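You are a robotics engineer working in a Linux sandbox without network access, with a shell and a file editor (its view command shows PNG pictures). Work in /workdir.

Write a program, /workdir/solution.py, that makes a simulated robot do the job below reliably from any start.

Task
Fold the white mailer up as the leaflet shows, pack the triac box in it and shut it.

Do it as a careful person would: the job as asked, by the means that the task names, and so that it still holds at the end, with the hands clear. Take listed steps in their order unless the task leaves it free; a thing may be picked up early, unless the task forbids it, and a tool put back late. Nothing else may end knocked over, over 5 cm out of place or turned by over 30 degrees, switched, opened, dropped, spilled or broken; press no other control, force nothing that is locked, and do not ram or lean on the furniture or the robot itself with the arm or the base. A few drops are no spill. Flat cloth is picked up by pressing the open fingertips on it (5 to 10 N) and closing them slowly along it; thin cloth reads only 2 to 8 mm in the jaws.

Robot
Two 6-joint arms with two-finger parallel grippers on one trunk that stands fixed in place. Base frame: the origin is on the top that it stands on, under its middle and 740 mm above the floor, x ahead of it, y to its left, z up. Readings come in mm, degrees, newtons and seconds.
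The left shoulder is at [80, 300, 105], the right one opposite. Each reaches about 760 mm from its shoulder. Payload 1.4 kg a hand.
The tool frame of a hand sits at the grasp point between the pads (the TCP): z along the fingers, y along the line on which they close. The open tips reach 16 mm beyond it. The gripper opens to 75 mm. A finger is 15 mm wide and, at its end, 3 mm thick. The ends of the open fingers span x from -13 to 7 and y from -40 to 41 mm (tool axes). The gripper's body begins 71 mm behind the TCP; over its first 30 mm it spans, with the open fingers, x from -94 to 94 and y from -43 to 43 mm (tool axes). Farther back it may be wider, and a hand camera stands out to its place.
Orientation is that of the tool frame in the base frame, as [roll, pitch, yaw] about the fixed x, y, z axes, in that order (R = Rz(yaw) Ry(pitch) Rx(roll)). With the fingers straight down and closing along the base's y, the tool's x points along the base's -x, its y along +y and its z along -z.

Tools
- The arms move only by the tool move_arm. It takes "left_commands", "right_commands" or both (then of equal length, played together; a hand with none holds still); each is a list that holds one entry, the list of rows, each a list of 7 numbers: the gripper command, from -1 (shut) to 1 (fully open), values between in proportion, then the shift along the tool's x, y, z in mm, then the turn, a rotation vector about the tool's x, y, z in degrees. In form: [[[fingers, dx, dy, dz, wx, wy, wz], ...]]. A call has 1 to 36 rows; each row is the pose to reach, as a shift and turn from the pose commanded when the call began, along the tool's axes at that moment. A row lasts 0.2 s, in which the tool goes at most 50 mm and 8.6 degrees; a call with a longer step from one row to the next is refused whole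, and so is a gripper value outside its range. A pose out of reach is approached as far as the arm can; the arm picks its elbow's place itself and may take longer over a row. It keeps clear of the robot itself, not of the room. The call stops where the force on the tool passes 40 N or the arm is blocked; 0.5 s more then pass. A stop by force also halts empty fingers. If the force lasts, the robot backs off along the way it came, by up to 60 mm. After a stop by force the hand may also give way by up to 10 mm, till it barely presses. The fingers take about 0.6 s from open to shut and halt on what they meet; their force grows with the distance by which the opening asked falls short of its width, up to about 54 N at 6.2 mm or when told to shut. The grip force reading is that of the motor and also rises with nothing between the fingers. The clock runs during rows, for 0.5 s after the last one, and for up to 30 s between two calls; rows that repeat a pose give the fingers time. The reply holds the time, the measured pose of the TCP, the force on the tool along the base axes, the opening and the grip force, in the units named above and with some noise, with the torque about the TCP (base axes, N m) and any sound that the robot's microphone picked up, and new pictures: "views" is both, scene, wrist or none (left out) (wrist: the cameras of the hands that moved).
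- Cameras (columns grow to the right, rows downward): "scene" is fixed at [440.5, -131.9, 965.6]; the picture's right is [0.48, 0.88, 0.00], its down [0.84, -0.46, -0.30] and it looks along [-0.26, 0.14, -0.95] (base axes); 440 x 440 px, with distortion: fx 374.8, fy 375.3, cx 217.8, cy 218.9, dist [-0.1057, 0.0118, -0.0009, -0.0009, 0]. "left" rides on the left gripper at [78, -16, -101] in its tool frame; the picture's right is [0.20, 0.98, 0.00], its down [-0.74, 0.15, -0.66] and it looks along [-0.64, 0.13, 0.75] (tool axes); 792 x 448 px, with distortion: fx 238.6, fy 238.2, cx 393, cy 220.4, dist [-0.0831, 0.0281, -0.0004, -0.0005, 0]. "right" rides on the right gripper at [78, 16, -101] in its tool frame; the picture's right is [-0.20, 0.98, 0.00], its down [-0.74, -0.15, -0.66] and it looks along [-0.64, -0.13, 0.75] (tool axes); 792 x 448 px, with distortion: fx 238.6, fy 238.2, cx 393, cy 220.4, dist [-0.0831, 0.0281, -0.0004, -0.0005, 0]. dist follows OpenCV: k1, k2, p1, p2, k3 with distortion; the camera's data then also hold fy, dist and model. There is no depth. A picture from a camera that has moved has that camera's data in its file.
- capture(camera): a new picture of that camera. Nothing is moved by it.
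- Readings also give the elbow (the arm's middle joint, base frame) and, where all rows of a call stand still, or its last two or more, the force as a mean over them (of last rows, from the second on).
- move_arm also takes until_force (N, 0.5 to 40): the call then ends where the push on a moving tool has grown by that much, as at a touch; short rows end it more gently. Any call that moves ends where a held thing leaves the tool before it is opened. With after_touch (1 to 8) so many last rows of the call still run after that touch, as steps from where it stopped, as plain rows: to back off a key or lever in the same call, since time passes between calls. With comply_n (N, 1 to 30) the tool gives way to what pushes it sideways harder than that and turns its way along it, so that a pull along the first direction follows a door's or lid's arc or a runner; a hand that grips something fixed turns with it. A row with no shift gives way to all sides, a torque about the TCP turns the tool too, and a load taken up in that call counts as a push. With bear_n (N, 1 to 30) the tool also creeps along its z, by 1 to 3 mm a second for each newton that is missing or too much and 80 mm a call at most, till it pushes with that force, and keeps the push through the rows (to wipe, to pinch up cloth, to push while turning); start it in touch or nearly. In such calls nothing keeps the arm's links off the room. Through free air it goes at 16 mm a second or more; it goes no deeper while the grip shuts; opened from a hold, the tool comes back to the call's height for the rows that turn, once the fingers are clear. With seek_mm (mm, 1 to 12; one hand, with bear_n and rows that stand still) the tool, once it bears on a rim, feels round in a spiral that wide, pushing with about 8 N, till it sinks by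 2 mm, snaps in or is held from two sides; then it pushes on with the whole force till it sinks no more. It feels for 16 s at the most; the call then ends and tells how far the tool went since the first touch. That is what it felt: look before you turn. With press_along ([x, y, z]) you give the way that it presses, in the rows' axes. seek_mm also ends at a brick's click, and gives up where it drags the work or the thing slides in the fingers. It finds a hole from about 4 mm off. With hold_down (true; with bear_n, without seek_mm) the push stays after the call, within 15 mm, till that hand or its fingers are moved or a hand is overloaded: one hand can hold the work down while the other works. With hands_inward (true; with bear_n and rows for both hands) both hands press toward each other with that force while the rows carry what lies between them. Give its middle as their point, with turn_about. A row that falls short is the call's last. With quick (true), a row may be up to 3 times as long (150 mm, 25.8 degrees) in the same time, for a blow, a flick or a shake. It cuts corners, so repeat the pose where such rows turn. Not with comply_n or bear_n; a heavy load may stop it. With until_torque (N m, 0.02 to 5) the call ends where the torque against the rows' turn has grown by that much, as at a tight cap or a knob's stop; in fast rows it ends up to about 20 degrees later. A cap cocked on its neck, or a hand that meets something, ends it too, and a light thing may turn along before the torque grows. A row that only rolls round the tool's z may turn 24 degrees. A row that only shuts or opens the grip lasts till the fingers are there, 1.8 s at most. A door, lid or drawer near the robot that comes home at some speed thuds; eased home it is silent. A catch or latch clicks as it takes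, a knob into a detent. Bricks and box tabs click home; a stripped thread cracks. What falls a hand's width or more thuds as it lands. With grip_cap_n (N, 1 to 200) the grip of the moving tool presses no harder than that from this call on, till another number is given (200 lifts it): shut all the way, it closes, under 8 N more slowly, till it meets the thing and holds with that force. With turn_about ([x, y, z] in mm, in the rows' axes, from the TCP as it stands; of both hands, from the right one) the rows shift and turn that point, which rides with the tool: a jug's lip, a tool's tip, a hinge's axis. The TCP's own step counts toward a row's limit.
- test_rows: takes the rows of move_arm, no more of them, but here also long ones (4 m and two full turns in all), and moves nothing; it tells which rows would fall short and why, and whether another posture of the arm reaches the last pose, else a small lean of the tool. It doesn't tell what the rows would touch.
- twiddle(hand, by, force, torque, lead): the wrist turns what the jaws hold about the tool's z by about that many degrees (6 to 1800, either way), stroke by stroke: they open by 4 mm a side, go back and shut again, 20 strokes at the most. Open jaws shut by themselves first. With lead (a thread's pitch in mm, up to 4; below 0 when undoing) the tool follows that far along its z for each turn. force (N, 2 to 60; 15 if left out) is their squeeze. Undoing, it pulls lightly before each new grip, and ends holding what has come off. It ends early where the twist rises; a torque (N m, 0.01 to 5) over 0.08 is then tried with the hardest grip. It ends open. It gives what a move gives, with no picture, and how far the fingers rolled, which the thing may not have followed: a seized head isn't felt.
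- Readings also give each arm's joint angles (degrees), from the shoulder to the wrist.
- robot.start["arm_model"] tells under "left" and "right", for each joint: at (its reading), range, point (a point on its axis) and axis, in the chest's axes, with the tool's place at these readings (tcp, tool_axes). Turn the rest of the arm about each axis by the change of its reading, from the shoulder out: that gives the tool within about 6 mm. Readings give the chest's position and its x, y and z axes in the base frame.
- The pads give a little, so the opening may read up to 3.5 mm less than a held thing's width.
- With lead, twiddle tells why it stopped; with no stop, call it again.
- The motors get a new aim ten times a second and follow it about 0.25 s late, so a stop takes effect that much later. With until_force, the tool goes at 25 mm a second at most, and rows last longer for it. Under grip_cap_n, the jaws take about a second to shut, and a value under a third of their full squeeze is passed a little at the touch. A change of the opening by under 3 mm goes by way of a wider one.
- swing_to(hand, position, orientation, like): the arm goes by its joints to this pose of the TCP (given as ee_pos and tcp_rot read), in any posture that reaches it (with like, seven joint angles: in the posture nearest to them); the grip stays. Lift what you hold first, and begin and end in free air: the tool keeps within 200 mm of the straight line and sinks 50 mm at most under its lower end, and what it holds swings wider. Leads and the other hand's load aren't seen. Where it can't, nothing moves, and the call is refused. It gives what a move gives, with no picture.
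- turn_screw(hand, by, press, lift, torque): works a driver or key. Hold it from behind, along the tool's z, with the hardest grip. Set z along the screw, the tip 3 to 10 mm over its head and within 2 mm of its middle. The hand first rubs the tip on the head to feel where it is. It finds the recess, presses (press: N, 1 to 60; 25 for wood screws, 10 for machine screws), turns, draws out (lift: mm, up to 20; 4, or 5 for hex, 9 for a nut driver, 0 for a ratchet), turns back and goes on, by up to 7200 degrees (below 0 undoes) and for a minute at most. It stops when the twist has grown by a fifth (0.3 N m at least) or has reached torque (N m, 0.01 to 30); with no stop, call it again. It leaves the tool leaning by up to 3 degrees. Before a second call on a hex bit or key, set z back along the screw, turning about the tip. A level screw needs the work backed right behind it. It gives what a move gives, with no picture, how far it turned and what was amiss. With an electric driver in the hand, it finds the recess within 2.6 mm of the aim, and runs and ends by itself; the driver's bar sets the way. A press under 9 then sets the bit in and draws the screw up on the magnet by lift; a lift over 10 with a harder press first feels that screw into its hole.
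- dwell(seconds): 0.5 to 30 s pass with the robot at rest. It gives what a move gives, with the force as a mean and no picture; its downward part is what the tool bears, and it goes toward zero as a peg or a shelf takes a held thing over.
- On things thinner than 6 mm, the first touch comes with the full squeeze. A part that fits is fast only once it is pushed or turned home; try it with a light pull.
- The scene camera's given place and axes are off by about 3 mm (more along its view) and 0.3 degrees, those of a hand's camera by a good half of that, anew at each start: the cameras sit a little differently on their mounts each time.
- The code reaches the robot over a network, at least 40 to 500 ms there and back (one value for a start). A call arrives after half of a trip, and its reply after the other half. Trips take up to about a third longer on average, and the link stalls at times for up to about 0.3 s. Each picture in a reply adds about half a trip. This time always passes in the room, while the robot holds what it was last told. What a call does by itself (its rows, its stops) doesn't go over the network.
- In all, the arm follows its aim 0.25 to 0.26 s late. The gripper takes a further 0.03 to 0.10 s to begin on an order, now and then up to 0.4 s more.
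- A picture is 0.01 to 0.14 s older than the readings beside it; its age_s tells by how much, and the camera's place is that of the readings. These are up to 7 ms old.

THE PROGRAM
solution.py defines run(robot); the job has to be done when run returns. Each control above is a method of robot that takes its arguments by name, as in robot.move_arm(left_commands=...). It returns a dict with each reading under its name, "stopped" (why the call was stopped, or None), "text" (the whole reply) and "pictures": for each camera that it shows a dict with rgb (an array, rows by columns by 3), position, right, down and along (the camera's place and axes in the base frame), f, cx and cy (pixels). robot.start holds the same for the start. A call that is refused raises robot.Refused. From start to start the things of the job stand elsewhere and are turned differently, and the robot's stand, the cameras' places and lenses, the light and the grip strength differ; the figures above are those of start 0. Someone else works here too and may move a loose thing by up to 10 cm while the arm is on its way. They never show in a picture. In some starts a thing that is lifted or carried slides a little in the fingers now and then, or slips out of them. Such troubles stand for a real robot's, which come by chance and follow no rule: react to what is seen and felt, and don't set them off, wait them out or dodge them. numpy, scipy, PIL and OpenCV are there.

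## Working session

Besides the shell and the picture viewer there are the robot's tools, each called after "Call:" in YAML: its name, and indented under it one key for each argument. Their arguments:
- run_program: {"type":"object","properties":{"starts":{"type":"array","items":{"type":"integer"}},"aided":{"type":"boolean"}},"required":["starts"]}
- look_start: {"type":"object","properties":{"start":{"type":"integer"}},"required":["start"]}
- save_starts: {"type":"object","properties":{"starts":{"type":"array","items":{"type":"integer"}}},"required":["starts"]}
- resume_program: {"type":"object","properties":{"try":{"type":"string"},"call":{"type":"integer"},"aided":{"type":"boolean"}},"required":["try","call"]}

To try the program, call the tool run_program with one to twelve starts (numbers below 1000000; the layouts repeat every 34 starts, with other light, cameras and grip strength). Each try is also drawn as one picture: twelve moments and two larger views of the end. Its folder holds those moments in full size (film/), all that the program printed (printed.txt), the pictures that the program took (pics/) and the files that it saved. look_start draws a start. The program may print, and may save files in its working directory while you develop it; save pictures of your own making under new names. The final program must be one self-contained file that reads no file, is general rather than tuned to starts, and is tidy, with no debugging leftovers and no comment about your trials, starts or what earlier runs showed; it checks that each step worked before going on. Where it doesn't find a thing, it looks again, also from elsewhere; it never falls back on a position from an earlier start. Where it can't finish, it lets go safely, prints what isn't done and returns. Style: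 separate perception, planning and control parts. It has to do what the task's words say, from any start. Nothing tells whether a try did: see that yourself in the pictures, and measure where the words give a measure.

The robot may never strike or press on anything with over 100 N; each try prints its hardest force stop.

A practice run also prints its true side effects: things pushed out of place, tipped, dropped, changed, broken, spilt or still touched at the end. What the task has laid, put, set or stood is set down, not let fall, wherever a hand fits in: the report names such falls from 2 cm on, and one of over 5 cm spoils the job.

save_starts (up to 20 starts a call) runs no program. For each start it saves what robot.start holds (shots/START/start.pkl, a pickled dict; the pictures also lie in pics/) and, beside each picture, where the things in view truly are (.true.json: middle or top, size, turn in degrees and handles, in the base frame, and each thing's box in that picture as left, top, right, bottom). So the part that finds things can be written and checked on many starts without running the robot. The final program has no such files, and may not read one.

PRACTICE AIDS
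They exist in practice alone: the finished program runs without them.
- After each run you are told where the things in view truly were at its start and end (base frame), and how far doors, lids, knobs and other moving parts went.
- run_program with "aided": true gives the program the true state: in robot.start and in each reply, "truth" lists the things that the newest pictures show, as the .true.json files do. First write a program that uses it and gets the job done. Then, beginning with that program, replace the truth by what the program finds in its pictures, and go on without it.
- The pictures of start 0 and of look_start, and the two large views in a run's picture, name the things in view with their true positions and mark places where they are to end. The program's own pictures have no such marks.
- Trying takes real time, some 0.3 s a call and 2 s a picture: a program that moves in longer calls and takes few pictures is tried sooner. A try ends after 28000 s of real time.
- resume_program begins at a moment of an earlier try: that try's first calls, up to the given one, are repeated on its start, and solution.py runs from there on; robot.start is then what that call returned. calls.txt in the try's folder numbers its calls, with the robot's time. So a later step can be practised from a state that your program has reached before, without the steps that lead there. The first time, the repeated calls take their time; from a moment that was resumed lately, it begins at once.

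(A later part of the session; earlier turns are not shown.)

```bash
cd /workdir; ls; ls dev runs; cat solution.py; cat o; wc -l dev/*.py
```

```text
dev
o
pics
runs
shots
solution.py
start0
v
dev:
__pycache__
base.py
cal_008_start0_left.pkl
cal_008_start0_right.pkl
cal_008_start33_left.pkl
cal_008_start33_right.pkl
calib1.pkl
calib1.py
calib2.py
dry.py
geo.py
kin.py
lay.py
model.py
mosaic.py
mot.py
portrait.py
rect.py
rig.py
show.py
snaps.py
st0.py
st1.py
track.py

runs:
003_start31
004_start31
005_start0
006_start0
007_start0
008_start0
008_start33
009_start33
010_start33
011_start33
012_start33
013_start33
014_start33
015_start33
016_start33
017_start33
018_start33
import sys; sys.path.insert(0,'/workdir/dev')
from st1 import *
def run(robot):
    b=Rig(robot,OFF[33],(17,17))
    if b.dry: b.M=pose(Rz(180),[247,50,0])
    try:
        b.frame(90);back_wall(b);front_wall(b)
    finally: b.save()
#!/bin/bash
d=$(ls -d /workdir/runs/* | sort -V | tail -1); date +%T; cat $d/out.txt; grep -A12 Traceback $d/printed.txt | tail -5
   68 dev/base.py
   18 dev/calib1.py
   36 dev/calib2.py
   29 dev/dry.py
   87 dev/geo.py
   19 dev/kin.py
    7 dev/lay.py
   98 dev/model.py
   23 dev/mosaic.py
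  101 dev/mot.py
   19 dev/portrait.py
   21 dev/rect.py
   87 dev/rig.py
   16 dev/show.py
   12 dev/snaps.py
   29 dev/st0.py
   47 dev/st1.py
   95 dev/track.py
  812 total
```

```bash
cd /workdir/dev; cat base.py mot.py rig.py
```

```text
import numpy as np, cv2
from scipy.spatial.transform import Rotation as Rot
np.set_printoptions(precision=1,suppress=True,linewidth=170)
def unit(v):
    v=np.asarray(v,float); return v/np.linalg.norm(v)
def pose(R,p):
    T=np.eye(4);T[:3,:3]=R;T[:3,3]=p;return T
def inv(T):
    return pose(T[:3,:3].T,-T[:3,:3].T@T[:3,3])
def rotv(v): return Rot.from_rotvec(np.asarray(v,float),degrees=True).as_matrix()
def R_of(x,z):
    z=unit(z);x=np.array(x,float);x=unit(x-z*(x@z))
    return np.c_[x,np.cross(z,x),z]
def turn(a,p,deg):
    R=rotv(np.asarray(a,float)*deg);p=np.asarray(p,float);return pose(R,p-R@p)
PTS=np.array([[60,0,64],[80,0,105],[80,0,369],[325,0,429],[399,0,429],[434,0,429.]])
Q0=np.array([0,0,90,0,90,0.])
LO=np.array([-148,-88,2,-88,2,-118.]);HI=np.array([173,118,175,88,178,118.])
def chain(side):
    s=1 if side=='left' else -1
    return PTS+[0,300*s,0],np.array([[0,0,-s],[0,1,0],[0,1,0],[0,1,0],[0,0,s],[-s,0,0.]]),pose([[0,0,1],[0,1,0],[-1,0,0]],[565.3,300*s,385])
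def fk(side,q,links=False):
    P,A,T=chain(side);M=np.eye(4);L=[]
    for p,a,d in zip(P,A,np.asarray(q)-Q0):
        M=M@turn(a,p,d);L.append(M)
    return (M@T,L) if links else M@T
def ik(side,T):
    s=1 if side=='left' else -1
    R=T[:3,:3];w=T[:3,3]-166.3*R[:,2]-44*R[:,0]-[60,300*s,105]
    yaw=np.arctan2(w[1],w[0]);c,sn=np.cos(yaw),np.sin(yaw)
    Rl=np.array([[c,sn,0],[-sn,c,0],[0,0,1]])@R
    z=Rl[:,2];side_a=np.arcsin(np.clip(z[1],-1,1));pitch=np.arctan2(-z[2],z[0])
    if pitch<-np.pi/2: pitch+=2*np.pi
    B=rotv([0,np.degrees(pitch),0])@rotv([0,0,np.degrees(side_a)])
    y=B.T@Rl[:,1];roll=np.arctan2(y[2],y[1])
    u=np.hypot(w[0],w[1])-20-74*np.cos(pitch);h=w[2]+74*np.sin(pitch)
    l1,l2=264,np.hypot(245,60);d=np.hypot(u,h)
    ce=(d*d-l1*l1-l2*l2)/(2*l1*l2)
    if abs(ce)>1: return np.full(6,np.nan)
    e=np.arccos(ce);q2=np.arctan2(u,h)-np.arctan2(l2*np.sin(e),l1+l2*np.cos(e))
    q3=e+np.arctan2(60,245)
    q4=pitch-(q2+q3-np.pi/2)
    return np.degrees([-s*yaw,q2,q3,q4,np.pi/2+s*side_a,-s*roll])
def margin(side,T):
    q=ik(side,T)
    return -999 if np.isnan(q).any() else min((q-LO).min(),(HI-q).min())
def read(r,h):
    return pose(Rot.from_euler('xyz',r[h+'_tcp_rot'],degrees=True).as_matrix(),r[h+'_ee_pos'])
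def swing(robot,h,T):
    q=ik(h,T)
    return robot.swing_to(hand=h,position=[float(v) for v in T[:3,3]],orientation=[float(v) for v in Rot.from_matrix(T[:3,:3]).as_euler('xyz',degrees=True)])
CAM={'left':pose(np.array([[0.20,0.98,0],[-0.74,0.15,-0.66],[-0.64,0.13,0.75]]).T,[78,-16,-101]),
     'right':pose(np.array([[-0.20,0.98,0],[-0.74,-0.15,-0.66],[-0.64,-0.13,0.75]]).T,[78,16,-101])}
for k in CAM: CAM[k][:3,:3]=Rot.from_matrix(CAM[k][:3,:3]).as_matrix()
if __name__=='__main__':
    import pickle
    s=pickle.load(open('/workdir/shots/0/start.pkl','rb'))
    for h in ('left','right'):
        print(ik(h,read(s,h)),s[h+'_joint angles'])
        q=np.array([30,10,100,40,70,50.]);print(ik(h,fk(h,q)))
    print(fk('left',[46.3, 2.0,100.5, 69.7, 98.0, 45.8]))
def jac(side,q,pt=None):
    P,A,_=chain(side);T,L=fk(side,q,True);J=np.zeros((6,6));pt=T[:3,3] if pt is None else pt
    for i in range(6):
        a=L[i][:3,:3]@A[i];p=L[i][:3,:3]@P[i]+L[i][:3,3]
        J[:3,i]=np.cross(a,pt-p);J[3:,i]=a
    return J
def joints(r,h): return np.delete(np.array(r[h+'_joint angles'],float),2)
from base import *
import pickle
HANDS=('left','right')
SHORT={'front wall':'F','back wall':'B','lid':'L','tuck flap':'T','left front ear':'lfe','right front ear':'rfe','left back ear':'lbe','right back ear':'rbe',
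 'left outer wall':'lo','right outer wall':'ro','left wall top':'lt','right wall top':'rt','left inner wall':'li','right inner wall':'ri','left lid wing':'lw','right lid wing':'rw'}
def truth_of(r):
    out={}
    for t in r.get('truth',[]):
        n=t['name']
        if n=='white mailer': out['M']=t
        elif n=='triac box': out['box']=t
        elif n.startswith('white mailer ') and n[13:] in SHORT: out[SHORT[n[13:]]]=t
    return out
def true_frame(r):
    t=truth_of(r)['M'];c=t['centre']
    return pose(rotv([0,0,t['yaw']]),[c[0],c[1],0])
def tstr(r):
    t=truth_of(r);s=''
    if 'M' in t: s+='M %s y%s t%s |'%([int(v) for v in t['M']['centre']],t['M']['yaw'],t['M']['tilt'])
    for k in SHORT.values():
        if k in t and abs(t[k]['now'])>0.5: s+=' %s%d'%(k,t[k]['now'])
    return s
def between(A,B,u):
    rv=Rot.from_matrix(A[:3,:3].T@B[:3,:3]).as_rotvec(degrees=True)
    return pose(A[:3,:3]@rotv(rv*u),A[:3,3]+(B[:3,3]-A[:3,3])*u)
def gap(A,B):
    return np.linalg.norm(A[:3,3]-B[:3,3]),np.degrees(Rot.from_matrix(A[:3,:3].T@B[:3,:3]).magnitude())
def shifted(T,d):
    T=T.copy();T[:3,3]+=d;return T
TIP=np.array([0,0,16.])
def tip_pose(R,p,tip=TIP): return pose(R,np.asarray(p,float)-R@tip)
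class Bot:
    def __init__(s,robot,cmd=None,grip=None,off=None):
        s.robot=robot;s.r=robot.start;s.log=[]
        s.off=off or {h:np.zeros(6) for h in HANDS}
        s.out=open('out.txt','w',buffering=1)
        s.cmd=cmd or {h:s.where(h) for h in HANDS}
        s.grip=grip or {h:s.r[h+'_grip_width']/37.5-1 for h in HANDS}
        s.grip={h:float(np.clip(g,-1,1)) for h,g in s.grip.items()}
        s.F=np.eye(4)
    def where(s,h): return fk(h,ik(h,read(s.r,h))+s.off[h])
    def motor(s,h,T):
        q=ik(h,T)-s.off[h]
        if np.isnan(q).any() or (q<LO).any() or (q>HI).any(): s.say('LIMIT',h,q)
        return fk(h,q)
    def say(s,*a): print(*a,file=s.out)
    def note(s,tag,hands=HANDS):
        r=s.r;Fi=inv(s.F);txt='%-7s #%d'%(tag,len(s.log))
        for h in hands:
            T=Fi@s.where(h);C=Fi@s.cmd[h]
            txt+=' %s tip%s cmd-%s F%s'%(h[0],T[:3,3]+T[:3,:3]@TIP,C[:3,3]+C[:3,:3]@TIP-T[:3,3]-T[:3,:3]@TIP,Fi[:3,:3]@np.array(r[h+'_force']))
        snd=[l for l in r['text'].split('\n') if 'sound' in l or 'heard' in l]
        s.say(txt,tstr(r),r['stopped'] or '',*snd)
    def swing(s,h,T):
        a=ik(h,s.cmd[h]);b=ik(h,T);n=int(abs(b-a).max()/6)+2
        return s.move(**{h:[fk(h,a+(b-a)*u) for u in np.linspace(0,1,n)[1:]]},step=45,turn=8.3)
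    def shot(s,cam):
        r=s.robot.capture(camera=cam);s.log.append((dict(s.cmd),dict(s.r,pictures=r['pictures'],truth=r.get('truth',[]))));return r['pictures'][cam]
    def move(s,left=None,right=None,step=20,turn=7,hold=0,**kw):
        """left/right: list of poses or (pose,grip); played together key by key"""
        keys={h:k for h,k in (('left',left),('right',right)) if k is not None}
        for h in keys:
            if not isinstance(keys[h],list): keys[h]=[keys[h]]
        n=max(len(k) for k in keys.values());rows={h:[] for h in keys};cur={h:(s.cmd[h],s.grip[h]) for h in keys}
        for i in range(n):
            nxt={}
            for h,k in keys.items():
                e=k[min(i,len(k)-1)];nxt[h]=e if isinstance(e,tuple) else (e,cur[h][1])
                if nxt[h][0] is None: nxt[h]=(cur[h][0],nxt[h][1])
            m=max(max(np.ceil(gap(cur[h][0],nxt[h][0])[0]/step-1e-6),np.ceil(gap(cur[h][0],nxt[h][0])[1]/turn-1e-6),1) for h in keys)
            for j in range(1,int(m)+1):
                for h in keys: rows[h].append((between(cur[h][0],nxt[h][0],j/m),cur[h][1]+(nxt[h][1]-cur[h][1])*j/m))
            cur=nxt
        for h in keys: rows[h]+=[rows[h][-1]]*hold
        N=len(next(iter(rows.values())))
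        for a in range(0,N,36):
            args={}
            for h in keys:
                I=inv(s.motor(h,s.cmd[h]));L=[]
                for T,g in rows[h][a:a+36]:
                    D=I@s.motor(h,T);L.append([float(np.clip(g,-1,1))]+[float(v) for v in D[:3,3]]+[float(v) for v in Rot.from_matrix(D[:3,:3]).as_rotvec(degrees=True)])
                args[h+'_commands']=[L]
            s.r=s.robot.move_arm(**args,**kw)
            for h in keys:
                s.cmd[h],s.grip[h]=rows[h][min(a+36,N)-1]
                if s.r['stopped']: s.cmd[h]=s.where(h)
            s.log.append((dict(s.cmd),s.r))
            if s.r['stopped']: break
        return s.r
    def save(s): pickle.dump(s.log,open('log.pkl','wb'))
def hand_R(az,tilt,roll=0,lean=0):
    """fingers pointing down, tipped by tilt toward azimuth az; roll about the fingers"""
    return rotv([0,0,az])@rotv([0,-tilt,0])@rotv([lean,0,0])@np.diag([-1.,1,-1])@rotv([0,0,roll])

OFF={33:{'left':np.array([0.17,0.13,-0.06,0.72,2.03,0.33]),'right':np.array([-2.25,0.61,-0.03,1.87,-1.55,-1.66])},
     0:{'left':np.array([-1.88,2.23,-1.96,3.33,0.07,-6.01]),'right':np.array([2.98,-1.92,2.29,-4.24,0.55,5.12])}}
STIFF=np.array([80,80,80,10,10,10.])
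def loaded(h,T,F,tip=TIP,Mo=(0,0,0)):
    """pose to command so that the hand rests at T while it pushes with F at its tip"""
    q=ik(h,T);J=jac(h,q,T[:3,3]+T[:3,:3]@tip)
    return fk(h,q+np.degrees(J.T@np.r_[np.asarray(F)/1000,Mo]/STIFF))
from mot import *
import geo,glob,os,track
ARM={1:'right',-1:'left'}
def Rx(a): return rotv([a,0,0])
def Ry(a): return rotv([0,a,0])
def Rz(a): return rotv([0,0,a])
def cs(a): return np.cos(np.radians(a)),np.sin(np.radians(a))
def K(R,p,F=(0,0,0),g=None,tip=TIP,ang=None): return dict(R=R,p=np.array(p,float),F=np.array(F,float),g=g,tip=np.array(tip,float),ang=ang)
def fit_truth(r):
    t=truth_of(r);A=[];B=[]
    for k,p in (('F',(0,-51.5)),('B',(0,51.5)),('lo',(-88.1,0)),('ro',(88.1,0))):
        if k in t: A.append(p);B.append(t[k]['pivot'][:2])
    A.append((0,0));B.append(t['M']['centre'][:2]);A=np.array(A,float);B=np.array(B,float)
    a=A-A.mean(0);b=B-B.mean(0);y0=np.radians(t['M']['yaw'])
    yaw=np.degrees(np.arctan2((a[:,0]*b[:,1]-a[:,1]*b[:,0]).sum()+1e4*np.sin(y0),(a*b).sum()+1e4*np.cos(y0)))
    R=Rz(yaw);return pose(R,np.r_[B.mean(0)-R[:2,:2]@A.mean(0),0])
MOUNT={'left':np.array([.9,-1.3,1.1,.07,.14,.05]),'right':np.array([.5,-1.5,1.,0,0,0])}
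class Rig(Bot):
    def __init__(s,robot,off,resume=None):
        cmd=grip=None;s.past=[]
        if resume:
            s.past=pickle.load(open(glob.glob('/workdir/runs/%03d_*'%resume[0])[0]+'/log.pkl','rb'))[:resume[1]]
            cmd,grip,ang=s.past[-1][:3];cmd=dict(cmd);grip=dict(grip)
        super().__init__(robot,cmd,grip,off);s.dry=type(robot).__name__=='Dry';s.want=dict(s.cmd);s.ang=dict(ang) if resume else {};s.pics=[];s.tip={h:TIP for h in HANDS}
        s.n=len(s.past);s.F=pose(Rz(-90),[230,0,0]);s.M=s.F;s.q=0;s.E={h:np.eye(4) for h in HANDS};s.tag='';s.last=''
    def sync(s):
        for k,t in truth_of(s.r).items():
            if 'now' in t and not s.dry: s.ang[k]=t['now']
        while len(s.past)<s.n+len(s.log): s.past.append((dict(s.cmd),dict(s.grip),dict(s.ang)))
    def frame(s,q=0):
        if not s.dry: s.M=fit_truth(s.r)
        s.q=q;s.F=s.M@pose(Rz(q),[0,0,0])
    def world(s,side,k):
        m=np.diag([side,1,1.]);f=np.diag([1,side,1.])
        return s.E[ARM[side]]@s.F@tip_pose(m@k['R']@f,m@k['p'],f@k['tip']),s.F[:3,:3]@m@k['F'],f@k['tip']
    def keys(s,side,ks):
        h=ARM[side];out=[];g=s.grip[h]
        for k in ks if isinstance(ks,list) else [ks]:
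            T,F,tip=s.world(side,k);g=g if k['g'] is None else k['g'];s.want[h]=T;s.tip[h]=tip
            out.append((loaded(h,T,F,tip) if not np.isnan(ik(h,T)).any() else T,g))
            if s.dry:
                if k['ang']: s.ang.update(k['ang'])
                s.check({**s.grip,h:g},k['p'])
        return out
    def check(s,grip,p=''):
        t=geo.report(s.want,{h:(g+1)*37.5 for h,g in grip.items()},s.M,s.ang)
        if t!=s.last: s.say('  ',s.tag,np.round(p).astype(int) if len(p) else '',t)
        s.last=t
    def go(s,side,ks,**kw):
        s.move(**{ARM[side]:s.keys(side,ks)},**kw);s.sync()
    def both(s,kr,kl,**kw):
        s.move(right=s.keys(1,kr),left=s.keys(-1,kl),**kw);s.sync()
    def glide(s,side,k,**kw):
        h=ARM[side];(T,g),=s.keys(side,k);a=ik(h,s.cmd[h]);b=ik(h,T);n=int(abs(b-a).max()/6)+2
        s.move(**{h:[(fk(h,a+(b-a)*u),s.grip[h]+(g-s.grip[h])*u) for u in np.linspace(0,1,n)[1:]]},step=45,turn=8.3,**kw);s.sync()
    def tell(s,tag,*sides):
        s.tag=tag
        if s.dry: return
        r=s.r;Fi=inv(s.F);txt='%-6s#%d'%(tag,len(s.past))
        for side in sides:
            h=ARM[side];m=np.diag([side,1,1.]);Fh=Fi@inv(s.E[h]);p=m@geo.tf(Fh@s.where(h),s.tip[h]);e=p-m@geo.tf(Fh@s.want[h],s.tip[h])
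            txt+=' %s%s e%s F%s w%d'%(h[0],np.round(p).astype(int),np.round(e).astype(int),np.round(m@Fi[:3,:3]@r[h+'_force']).astype(int),r[h+'_grip_width'])
        t=truth_of(r);D=inv(s.M)@fit_truth(r) if 'M' in t else np.eye(4)
        txt+=' M%d,%d,%d°t%d|'%(round(D[0,3]),round(D[1,3]),round(np.degrees(np.arctan2(D[1,0],D[0,0]))),t['M']['tilt']) if 'M' in t else ''
        seen=getattr(s,'seen',{})
        for k in SHORT.values():
            if k in t and abs(t[k]['now']-seen.get(k,0))>1.5: txt+=' %s%d'%(k,round(t[k]['now']));seen[k]=t[k]['now']
        s.seen=seen
        s.say(txt.replace('[ ','[').replace('  ',' ').replace('  ',' '),(r['stopped'] or '')[:70],r.get('sound') or '',*[l for l in r['text'].split('\n') if 'sound' in l or 'heard' in l])
    def look(s,side,keep=False):
        h=ARM[side]
        if s.dry: return
        c=s.shot(h);r=s.r;s.sync();tr=s.log[-1][1]
        if 'M' in truth_of(tr): r['truth']=tr['truth']+[t for t in r.get('truth',[]) if t['name'] not in [u['name'] for u in tr['truth']]];s.sync()
        Ts={k:s.where(k) for k in HANDS};Tc=track.nudge(Ts[h]@inv(read(r,h))@track.campose(c),MOUNT[h])
        v=track.View(c,Tc,track.robot_mask(c,Tc,Ts,{k:r[k+'_grip_width'] for k in HANDS},h));M=fit_truth(r)
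        f=track.refine(v,track.slide(v,M,s.ang,10,2,2,2),s.ang,cam_sd=(2.5,.7))
        if not keep: s.M=M;s.F=M@pose(Rz(s.q),[0,0,0])
        if f['good']>40: s.E[h]=Tc@inv(f['T'])@inv(M)
        p=geo.tf(Ts[h],TIP);s.say('look',h,f['good'],f['n'],geo.tf(s.E[h],p)-p)
        cv2.imwrite('fit%03d.png'%len(s.past),track.overlay(v,f))
    def snap(s,*views):
        Ts=s.want if s.dry else {h:inv(s.E[h])@s.where(h) for h in HANDS};ws={h:(g+1)*37.5 if s.dry else s.r[h+'_grip_width'] for h,g in s.grip.items()}
        M=s.M if s.dry else fit_truth(s.r)
        s.pics.append((s.tag,dict(Ts),ws,M,dict(s.ang),views or ((200,25),)))
    def save(s):
        s.sync();pickle.dump(s.past,open('log.pkl','wb'));pickle.dump(s.pics,open('snaps.pkl','wb'))
```

```bash
cd /workdir/dev; cat st0.py st1.py model.py geo.py
```

```text
from rig import *
def park(b):
    t=truth_of(b.r)['box'];c=np.array(t['centre'][:2]+[0.]);b.F=np.eye(4)
    def P(az,p): return tip_pose(R_of([*cs(az),0],[0,0,-1]),p)
    a=t['yaw']+360
    b.move(left=[(P(a,c+[0,0,70]),1),P(a,c+[0,0,8])],hold=1);b.move(left=(None,-1),hold=3,grip_cap_n=20)
    b.move(left=[P(a,c+[0,0,14]),P(180,[225,365,14]),P(180,[225,365,7])],hold=1)
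    b.move(left=(None,1),hold=3,grip_cap_n=200);b.move(left=[P(180,[225,365,90]),P(180,[300,340,130])]);b.sync()
def slot_move(b,h,sx,dirx,goal):
    M=fit_truth(b.r) if not b.dry else b.M;b.M=M
    R=Ry(-7*sx)@R_of([0,dirx,0],[0,0,-1]);tip=np.array([-.5,-38.7*sx*dirx,16.]);S=np.array([81.75*sx,0,0])
    def PS(M,p,F=(0,0,0)): return loaded(h,M@tip_pose(R,p,tip),np.array(F,float),tip)
    b.move(**{h:(None,1)});b.swing(h,PS(M,S+[-3*sx,0,30]));b.look(1 if h=='right' else -1);M=b.E[h]@b.M
    b.move(**{h:[PS(M,S+[-3*sx,0,8]),PS(M,S+[-3*sx,0,3],[0,0,-3])]},hold=1)
    b.move(**{h:[PS(M,S+[d*sx,0,2],M[:3,:3]@[2.5*sx,0,-3]) for d in (0,3,6)]},hold=1,views='wrist');b.say('slot',geo.tf(inv(M)@b.where(h),tip))
    y0=np.degrees(np.arctan2(M[1,0],M[0,0]))%360;sg=np.sign(goal[2]-y0)
    def Mat(u): return b.E[h]@pose(Rz(y0+(goal[2]-y0)*u),b.M[:3,3]+(np.r_[goal[:2],0]-b.M[:3,3])*min(1,2*u))
    def at(u,tw,fr=2):
        v=(Mat(u+.005)-Mat(max(u-.005,0)))@np.r_[S,1]
        return PS(Mat(u)@turn([0,0,1],S,tw),S+[0,0,1],fr*unit(v[:3])+[0,0,-2])
    b.move(**{h:[at(u,sg*min(11,u*100)) for u in np.linspace(0,1,25)[1:]]},step=8,turn=4,hold=1)
    b.move(**{h:at(1,0,0)},hold=1,turn=4)
    T=b.where(h);b.move(**{h:[T,shifted(T,[0,0,30])]},views='scene');b.sync();b.say(tstr(b.r))
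    if b.dry: b.M=Mat(1)
def prepare(b):
    park(b)
    slot_move(b,'right',1,1,(247,50,180))
    b.move(right=shifted(b.cmd['right'],[0,0,40]));b.swing('right',tip_pose(hand_R(30,10),[290,-200,110]));b.shot('scene');b.sync()
    b.want=dict(b.cmd);b.frame(90);b.E={h:np.eye(4) for h in HANDS};b.tell('ready')
from rig import *
from model import panel_poses
def hold(b,s,R,x,y,f=20,g=None):
    b.go(s,[K(R,[x,y,30],g=g),K(R,[x,y,8])],step=14);b.go(s,K(R,[x,y,4],[0,0,-f]),hold=1,step=12);b.held=(s,R,x,y)
def unhold(b,up=30):
    s,R,x,y=b.held;b.go(s,[K(R,[x,y,6]),K(R,[x,y,up])])
def SP(t): return Ry(t)@R_of([0,-1,0],[0,0,-1])     # jaws along X, camera to the front, body leaning out by t
def G(w): return w/37.5-1
def lower_tip(w): return np.array([0,-w/2 if (SP(0)@[0,1,0])[0]<0 else w/2,16.])
def pry(b,s,hinge,edge,y,top,N,lift,down=3,w=20,lean=30,n=6):
    tip=lower_tip(w);L=edge-hinge
    b.glide(s,K(SP(lean),[edge+5,y,25],g=G(w),tip=tip),hold=1);b.look(s)
    b.go(s,[K(SP(lean),[edge+5,y,6],tip=tip),K(SP(lean),[edge+5,y,1],[0,0,-down],tip=tip),K(SP(lean),[edge+2,y,1],[-down,0,-down],tip=tip),K(SP(lean),[edge,y,1],[-N-down,0,-down],tip=tip)],hold=1,step=6)
    b.tell('in',s);ks=[]
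    for a in np.linspace(0,top,n+1)[1:]:
        c,sn=cs(a);f=lift*min(1,a/20)
        ks.append(K(SP(lean+a*.8),[hinge+L*c,y,1+L*sn],[-N*c-f*sn,0,-N*sn+f*c],tip=tip))
    b.go(s,ks,step=8,turn=4,hold=1);b.tell('lift',s)
    c,sn=cs(top*.4)
    b.go(s,[K(SP(lean+top*.5),[hinge+L*c,y,1+L*sn],[-2*c,0,-2*sn],tip=tip),K(SP(lean+top*.5),[edge+10,y,1+L*sn],tip=tip)],hold=1);b.tell('off',s)
def arc(hinge,y,a,r,f,lean,name):
    c,sn=cs(a);return K(SP(lean),[hinge+r*c+3.5*sn,y,1.5+r*sn-3.5*c],[-f*sn,0,f*c],g=-1,ang={name:a})
def back_wall(b,s=1):
    b.tag='bw';R=SP(55)
    b.glide(-s,K(R,[30,0,50],g=-1),hold=1);b.look(-s);hold(b,-s,R,30,0);b.tell('hold',-s)
    pry(b,s,51.5,241.5,0,28,5,.8)
    R=SP(58)
    b.go(s,[K(R,[250,0,8],g=-1),K(R,[250,0,1.5]),K(R,[235,0,1.5],[-1,0,0])],hold=1,step=10);b.tell('under',s)
    for p,F,a in (([228,0,15],[0,0,.5],8),([210,0,40],[-1,0,1],20),([180,0,55],[-1.5,0,1],35),([150,0,55],[-2,0,1],50),([120,0,52],[-2.5,0,1],58),([90,0,48],[-3,0,1],65)):
        b.go(s,K(R,p,F,ang=dict(B=a)),step=12);b.tell('p%d'%p[0],s)
    b.snap((180,10))
    for a in (70,90,110,125,138):
        b.go(s,arc(51.5,0,a,44,5.5,58-max(0,a-90)*.3,'B'),step=10,hold=1);b.tell('a%d'%a,s)
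    b.snap((180,10))
    b.go(s,[arc(51.5,0,a,44,0,58,'B') for a in (120,100,80,70)]+[K(R,[140,0,50],ang=dict(B=75))],hold=1);b.tell('free',s)
    unhold(b);b.go(-s,K(SP(40),[110,0,60]))
def front_wall(b,s=-1,y=25):
    b.tag='fw';R=SP(0)
    b.go(-s,K(SP(58),[190,0,70]));b.glide(-s,K(SP(10),[170,-30,230]));b.go(-s,[K(SP(10),[0,-30,230])]);b.go(-s,K(R,[5,-30,60]),hold=1);b.look(-s);hold(b,-s,R,5,-30);b.tell('hold',-s)
    pry(b,s,51.5,100,y,30,9,4,n=5)
    R=SP(55)
    b.go(s,[K(R,[108,y,8],g=-1),K(R,[108,y,1.5]),K(R,[95,y,1.5],[-1,0,0])],hold=1,step=10);b.tell('under',s)
    for a,r in ((15,43),(30,41),(50,39),(70,39),(90,39),(110,39),(125,39),(138,39)):
        b.go(s,arc(51.5,y,a,r,min(6,a/6),55,'F'),step=10,hold=1);b.tell('a%d'%a,s)
    b.snap((180,10))
    b.go(s,[arc(51.5,y,a,39,0,55,'F') for a in (120,100,80,70)]+[K(R,[110,y,50],ang=dict(F=75))],hold=1);b.tell('free',s)
    unhold(b,80);b.shot('scene')
from base import *
from scipy.ndimage import map_coordinates
def mirror(P): return [(-x,y) for x,y in P]
def flipy(P): return [(x,-y) for x,y in P]
EAR=[(85,54.5),(129.5,54.5),(132.5,57.5),(132.5,81.5),(108,96.6),(85,97.2)]
WING=[(76.7,102.5),(82,103),(90,106.7),(97.5,112.6),(104.3,120.5),(110.3,130.3),(116.3,144),(116.3,178.5),(76.7,193.3)]
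OUTER=[(88.1,-52.8),(136.2,-52.8),(136.2,52.8),(88.1,52.8)]
TOP=[(136.2,-48),(143.2,-48),(143.2,48),(136.2,48)]
INNER=[(143.2,-48),(189.5,-45.5),(189.5,45.5),(143.2,48)]
NOTCH=[(11*np.cos(a),-100+11*np.sin(a)) for a in np.radians([180,144,108,72,36,0])]
TUCK=[(72.5,199),(72.5,223),(70,232),(64,239),(55,241.5)]
# name: parent, hinge point, axis, outline (starts and ends on the hinge)
PANELS={
 'base':(None,None,None,[(-88.1,-51.5),(88.1,-51.5),(88.1,51.5),(-88.1,51.5)]),
 'F':('base',(0,-51.5),(-1,0),[(-85,-51.5),(-85,-100)]+NOTCH+[(85,-100),(85,-51.5)]),
 'B':('base',(0,51.5),(1,0),[(85,51.5),(85,99.6),(-85,99.6),(-85,51.5)]),
 'L':('B',(0,99.6),(1,0),[(76.7,99.6),(76.7,199),(-76.7,199),(-76.7,99.6)]),
 'T':('L',(0,199),(1,0),TUCK+mirror(TUCK)[::-1]),
}
for s,k in ((1,'r'),(-1,'l')):
    m=(lambda P:P) if s>0 else mirror
    PANELS[k+'fe']=('F',(85*s,0),(0,-s),m(flipy(EAR)))
    PANELS[k+'be']=('B',(85*s,0),(0,-s),m(EAR))
    PANELS[k+'o']=('base',(88.1*s,0),(0,-s),m(OUTER))
    PANELS[k+'t']=(k+'o',(136.2*s,0),(0,-s),m(TOP))
    PANELS[k+'i']=(k+'t',(143.2*s,0),(0,-s),m(INNER))
    PANELS[k+'w']=('L',(76.7*s,0),(0,-s),m(WING))
NAMES=list(PANELS)
def panel_poses(ang):
    T={'base':np.eye(4)}
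    for n,(par,p,a,_) in PANELS.items():
        if par: T[n]=T[par]@turn([*a,0],[*p,1.5],ang.get(n,0))
    return T
def inside(poly,P):
    poly=np.asarray(poly,float);a=poly;b=np.roll(poly,-1,0);x=P[:,0,None];y=P[:,1,None]
    with np.errstate(all='ignore'):
        c=((a[:,1]>y)!=(b[:,1]>y))&(x<(b[:,0]-a[:,0])*(y-a[:,1])/(b[:,1]-a[:,1])+a[:,0])
    return c.sum(1)%2==1
def rim_points(step=4):
    out=[]
    for k,n in enumerate(NAMES):
        poly=np.array(PANELS[n][3],float)
        for a,b in zip(poly,np.roll(poly,-1,0)):
            L=np.linalg.norm(b-a);t=(b-a)/L;m=max(1,int(round(L/step)))
            P=a+np.outer((np.arange(m)+.5)/m,b-a);nn=np.array([t[1],-t[0]])
            if inside(poly,((a+b)/2+0.2*nn)[None])[0]: nn=-nn
            near=np.zeros(m,int)
            for d,code in ((4,1),(0.3,2)):
                for o in NAMES:
                    if o!=n: near[inside(PANELS[o][3],P+d*nn)]=code
            for p,c in zip(P,near): out.append([k,*p,*t,*nn,c])
    return np.array(out)
RIM=rim_points()
def campose(c): return pose(Rot.from_matrix(np.c_[c['right'],c['down'],c['along']]).as_matrix(),c['position'])
def proj(c,T,P):
    Q=(np.asarray(P,float)-T[:3,3])@T[:3,:3];z=np.maximum(Q[...,2],1e-3);x=np.clip(Q[...,0]/z,-2.3,2.3);y=np.clip(Q[...,1]/z,-2.3,2.3)
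    k1,k2,p1,p2,k3=c['dist'];r2=x*x+y*y;d=1+k1*r2+k2*r2*r2+k3*r2**3
    return np.stack([c['f']*(x*d+2*p1*x*y+p2*(r2+2*x*x))+c['cx'],c['fy']*(y*d+p1*(r2+2*y*y)+2*p2*x*y)+c['cy']],-1)
def sample(im,uv):
    uv=np.asarray(uv,np.float32);sh=uv.shape[:-1];f=uv.reshape(-1,2);n=len(f);w=1000
    g=np.zeros(((n+w-1)//w*w,2),np.float32);g[:n]=f;g=g.reshape(-1,w,2)
    o=cv2.remap(im,g,None,cv2.INTER_LINEAR,borderMode=cv2.BORDER_REPLICATE)
    return o.reshape(-1,*im.shape[2:])[:n].reshape(*sh,*im.shape[2:])
def nudge(T,d):
    return T@pose(rotv(d[3:]),d[:3])
def fit_flat(c,T,coarse=True):
    red=c['rgb'][...,0].astype(np.float32);rgb=c['rgb'].astype(np.float32);H,W=red.shape
    S=RIM[RIM[:,7]==0];P=np.c_[S[:,1:3],np.full(len(S),3.)];N=np.c_[S[:,5:7],np.zeros(len(S))];Tn=np.c_[S[:,3:5],np.zeros(len(S))]
    def geo(T):
        uv=proj(c,T,P);t=proj(c,T,P+Tn*.2)-uv;n=np.c_[t[:,1],-t[:,0]];n/=np.linalg.norm(n,axis=1)[:,None]+1e-9
        n*=np.sign(((proj(c,T,P+N*.2)-uv)*n).sum(1))[:,None]
        ok=(uv[:,0]>4)&(uv[:,0]<W-5)&(uv[:,1]>4)&(uv[:,1]<H-5)
        return uv,n,ok
    if coarse:
        lg=np.log(red+20)
        for sig,rng,st in ((4,7,1.4),(2,1.5,0.5)):
            g=cv2.GaussianBlur(lg,(0,0),sig);G=np.dstack([cv2.Sobel(g,cv2.CV_32F,1,0),cv2.Sobel(g,cv2.CV_32F,0,1)])*sig/8
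            best=(-1,T)
            for rx in np.arange(-rng,rng+.01,st):
                for ry in np.arange(-rng,rng+.01,st):
                    for rz in np.arange(-rng,rng+.01,st*2):
                        T2=nudge(T,[0,0,0,rx,ry,rz]);uv,n,ok=geo(T2)
                        sc=(np.clip(-(sample(G,uv)*n).sum(1),-.1,.2)*ok).sum()
                        if sc>best[0]: best=(sc,T2)
            T=best[1]
    for rad in (10,8,6,4,3,2.5,2,2):
        uv,n,ok=geo(T);off=np.arange(-rad-1,rad+1.01,.5)
        pr=sample(red,uv[:,None]+off[:,None]*n[:,None]);g=pr[:,:-4]-pr[:,4:];o=off[2:-2]
        k=np.clip(g.argmax(1),1,len(o)-2);i=np.arange(len(k));a,b,d=g[i,k-1],g[i,k],g[i,k+1]
        e=o[k]+.25*np.clip((a-d)/np.minimum(a-2*b+d,-1e-6),-1,1)
        cin=sample(rgb,uv+(e[:,None]-2.5)*n);cout=sample(rgb,uv+(e[:,None]+3)*n)
        ok&=(b>12)&(cin[:,0]>.8*cin[:,2])&(cout[:,2]>1.25*cout[:,0])
        for it in range(3):
            tgt=uv+e[:,None]*n;u0=proj(c,T,P);r=((tgt-u0)*n).sum(1)
            J=np.stack([((proj(c,nudge(T,np.eye(6)[j]*.01),P)-u0)*n).sum(1)/.01 for j in range(6)],1)
            w=ok/(1+(r/(rad*.25))**2)
            T=nudge(T,np.linalg.solve(J.T@(J*w[:,None])+np.diag([.002]*3+[.02]*3),J.T@(w*r)))
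    return T,ok&(abs(r)<1),r,uv
from base import *
from model import PANELS,panel_poses,inside
from scipy.spatial import ConvexHull,cKDTree
from functools import lru_cache
def box(x,y,z): return np.array([[a,b,c] for a in x for b in y for c in z],float)
def cyl(a,b,r,n=10):
    a=np.array(a,float);b=np.array(b,float);z=unit(b-a);x=unit(np.cross(z,[.3,.5,.8]));y=np.cross(z,x);t=np.arange(n)*2*np.pi/n
    c=r*(np.outer(np.cos(t),x)+np.outer(np.sin(t),y));return np.r_[a+c,b+c]
def surf(V,st=4):
    H=ConvexHull(V);out=[]
    for f in H.simplices:
        a,b,c=V[f];n=int(max(np.linalg.norm(b-a),np.linalg.norm(c-a),np.linalg.norm(c-b))/st)+1
        u,v=np.meshgrid(np.arange(n+1),np.arange(n+1));m=u+v<=n
        out.append(a+np.outer(u[m]/n,b-a)+np.outer(v[m]/n,c-a))
    P=np.concatenate(out);return P[np.unique(np.round(P/st*1.3),axis=0,return_index=True)[1]]
SEC=[(0,-7,2.3),(21,-25,6),(41,-42,11.5),(52,-58,17),(61,-93,22),(70,-93,25)]
@lru_cache(None)
def hand_parts(h,w):
    P=[]
    for sg in (1,-1):
        for A,B in zip(SEC,SEC[1:]):
            P.append(('tip' if A[0]<20 else 'fing',np.concatenate([box([x,6.5],[sg*w/2,sg*(w/2+t)],[16-d]) for d,x,t in (A,B)])))
    P.append(('body',box([-94,10],[-43,43],[-51,-80])));P.append(('body',cyl([-44,0,-80],[-44,0,-195],33)))
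    cy=16 if h=='right' else -16
    P.append(('cam',cyl([74,cy,-97],[98,cy*1.3,-125],20)));P.append(('cam',cyl([-15,0,-125],[90,cy,-122],7)))
    return P,[(n,surf(V,3 if n=='tip' else 6)) for n,V in P]
def tf(T,P): return P@T[:3,:3].T+T[:3,3]
def arm_parts(h,T):
    q=ik(h,T)
    if np.isnan(q).any(): return []
    P,A,_=chain(h);_,L=fk(h,q,True);J=[tf(L[i],P[i]) for i in range(6)]
    return [('arm',cyl(J[0]*[1,1,0],J[1],45)),('arm',cyl(J[1],J[2],38)),('arm',cyl(J[2],J[3],35)),('arm',cyl(J[3],J[4],33))]
POST=[cyl([0,0,0],[0,0,35],50),cyl([0,0,35],[0,0,75],35),cyl([0,0,75],[-170,0,700],20)]
def panel_dist(n,Tn,P):
    Q=tf(inv(Tn),P);poly=np.array(PANELS[n][3],float);dz=abs(Q[:,2]-1.5)-1.5
    k=np.where(dz<40)[0]
    if not len(k): return 40
    Q=Q[k];dz=dz[k];a=poly;e=np.roll(poly,-1,0)-a;d=Q[:,None,:2]-a
    u=np.clip((d*e).sum(2)/(e*e).sum(1),0,1);dx=np.linalg.norm(d-u[...,None]*e,axis=2).min(1)*np.where(inside(poly,Q[:,:2]),-1,1)
    return np.where(dx>0,np.hypot(dx,np.maximum(dz,0)),dz).min()
def cloud(h,T,w): return [(n,tf(T,P)) for n,P in hand_parts(h,round(w))[1]]
def report(Ts,ws,M=None,ang=None,lim=8):
    out=[];C={}
    for h,T in Ts.items():
        q=ik(h,T);m=margin(h,T)
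        if m<8: out.append('%s.lim%s'%(h[0],np.round(q)))
        c=cloud(h,T,ws[h]);C[h]=np.concatenate([P for n,P in c]+[surf(V,15) for n,V in arm_parts(h,T)])
        for kind in ('fing','body','cam'):
            P=np.concatenate([P for n,P in c if n==kind]);on=P[P[:,0]<350]
            if len(on) and on[:,2].min()<lim: out.append('%s.%s-table %d'%(h[0],kind,on[:,2].min()))
        d=POSTT.query(C[h])[0].min()
        if d<20: out.append('%s-post %d'%(h[0],d))
        if M is not None:
            PP=panel_poses(ang)
            for kind in ('tip','fing','body','cam'):
                P=np.concatenate([P for n,P in c if n==kind])
                s=' '.join('%s%+d'%(n,round(d)) for n in PANELS for d in [panel_dist(n,M@PP[n],P)] if d<(3 if kind=='tip' else lim) )
                if s: out.append('%s.%s[%s]'%(h[0],kind,s))
    if len(C)==2:
        d=cKDTree(C['left']).query(C['right'],distance_upper_bound=30)[0].min()
        if d<25: out.append('HANDS %d'%d)
    return ' '.join(out)
POSTT=cKDTree(np.concatenate([surf(V,8) for V in POST]))
def draw(Ts,ws,M,ang,az=200,el=30,scale=1.3,size=(520,420),centre=None,extra=()):
    z=-np.array([np.cos(np.radians(el))*np.cos(np.radians(az)),np.cos(np.radians(el))*np.sin(np.radians(az)),np.sin(np.radians(el))])
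    x=unit(np.cross(z,[0,0,1.]));V=np.c_[x,np.cross(z,x),z];c=M[:3,3]+[0,0,70] if centre is None else centre
    W,H=size;img=np.full((H,W,3),(170,130,90),np.uint8);zb=np.full((H,W),1e9)
    def tri(P,col):
        Q=(P-c)@V;uv=Q[:,:2]*scale+[W/2,H/2];n=np.cross(Q[1]-Q[0],Q[2]-Q[0])
        if abs(n[2])<1e-6: return
        lo=np.clip(np.floor(uv.min(0)),0,[W,H]).astype(int);hi=np.clip(np.ceil(uv.max(0))+1,0,[W,H]).astype(int)
        if (hi<=lo).any(): return
        m=np.zeros((hi[1]-lo[1],hi[0]-lo[0]),np.uint8);cv2.fillPoly(m,[np.round((uv-lo)*16).astype(np.int32)],1,shift=4)
        yy,xx=np.nonzero(m);yy+=lo[1];xx+=lo[0]
        d=np.clip(Q[0,2]-(n[0]*(xx-uv[0,0])+n[1]*(yy-uv[0,1]))/scale/n[2],Q[:,2].min(),Q[:,2].max());k=d<zb[yy,xx]
        zb[yy[k],xx[k]]=d[k];img[yy[k],xx[k]]=np.array(col)*(0.45+0.55*abs(unit(n)@unit([.4,.6,.7])))
    def solid(P,col):
        for f in ConvexHull(P).simplices: tri(P[f],col)
    PP=panel_poses(ang)
    for i,n in enumerate(PANELS):
        p=np.array(PANELS[n][3],float);solid(tf(M@PP[n],np.r_[np.c_[p,0*p[:,0]],np.c_[p,0*p[:,0]+3]]),(255-25*(i%3),255-15*(i%4),255))
    for h,T in Ts.items():
        col=(90,200,90) if h=='left' else (90,90,230)
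        for n,P in hand_parts(h,round(ws[h]))[0]: solid(tf(T,P),col)
        for n,P in arm_parts(h,T)[2:]: solid(P,np.array(col)*.7)
    for P in extra: solid(P,(60,60,60))
    return img
```

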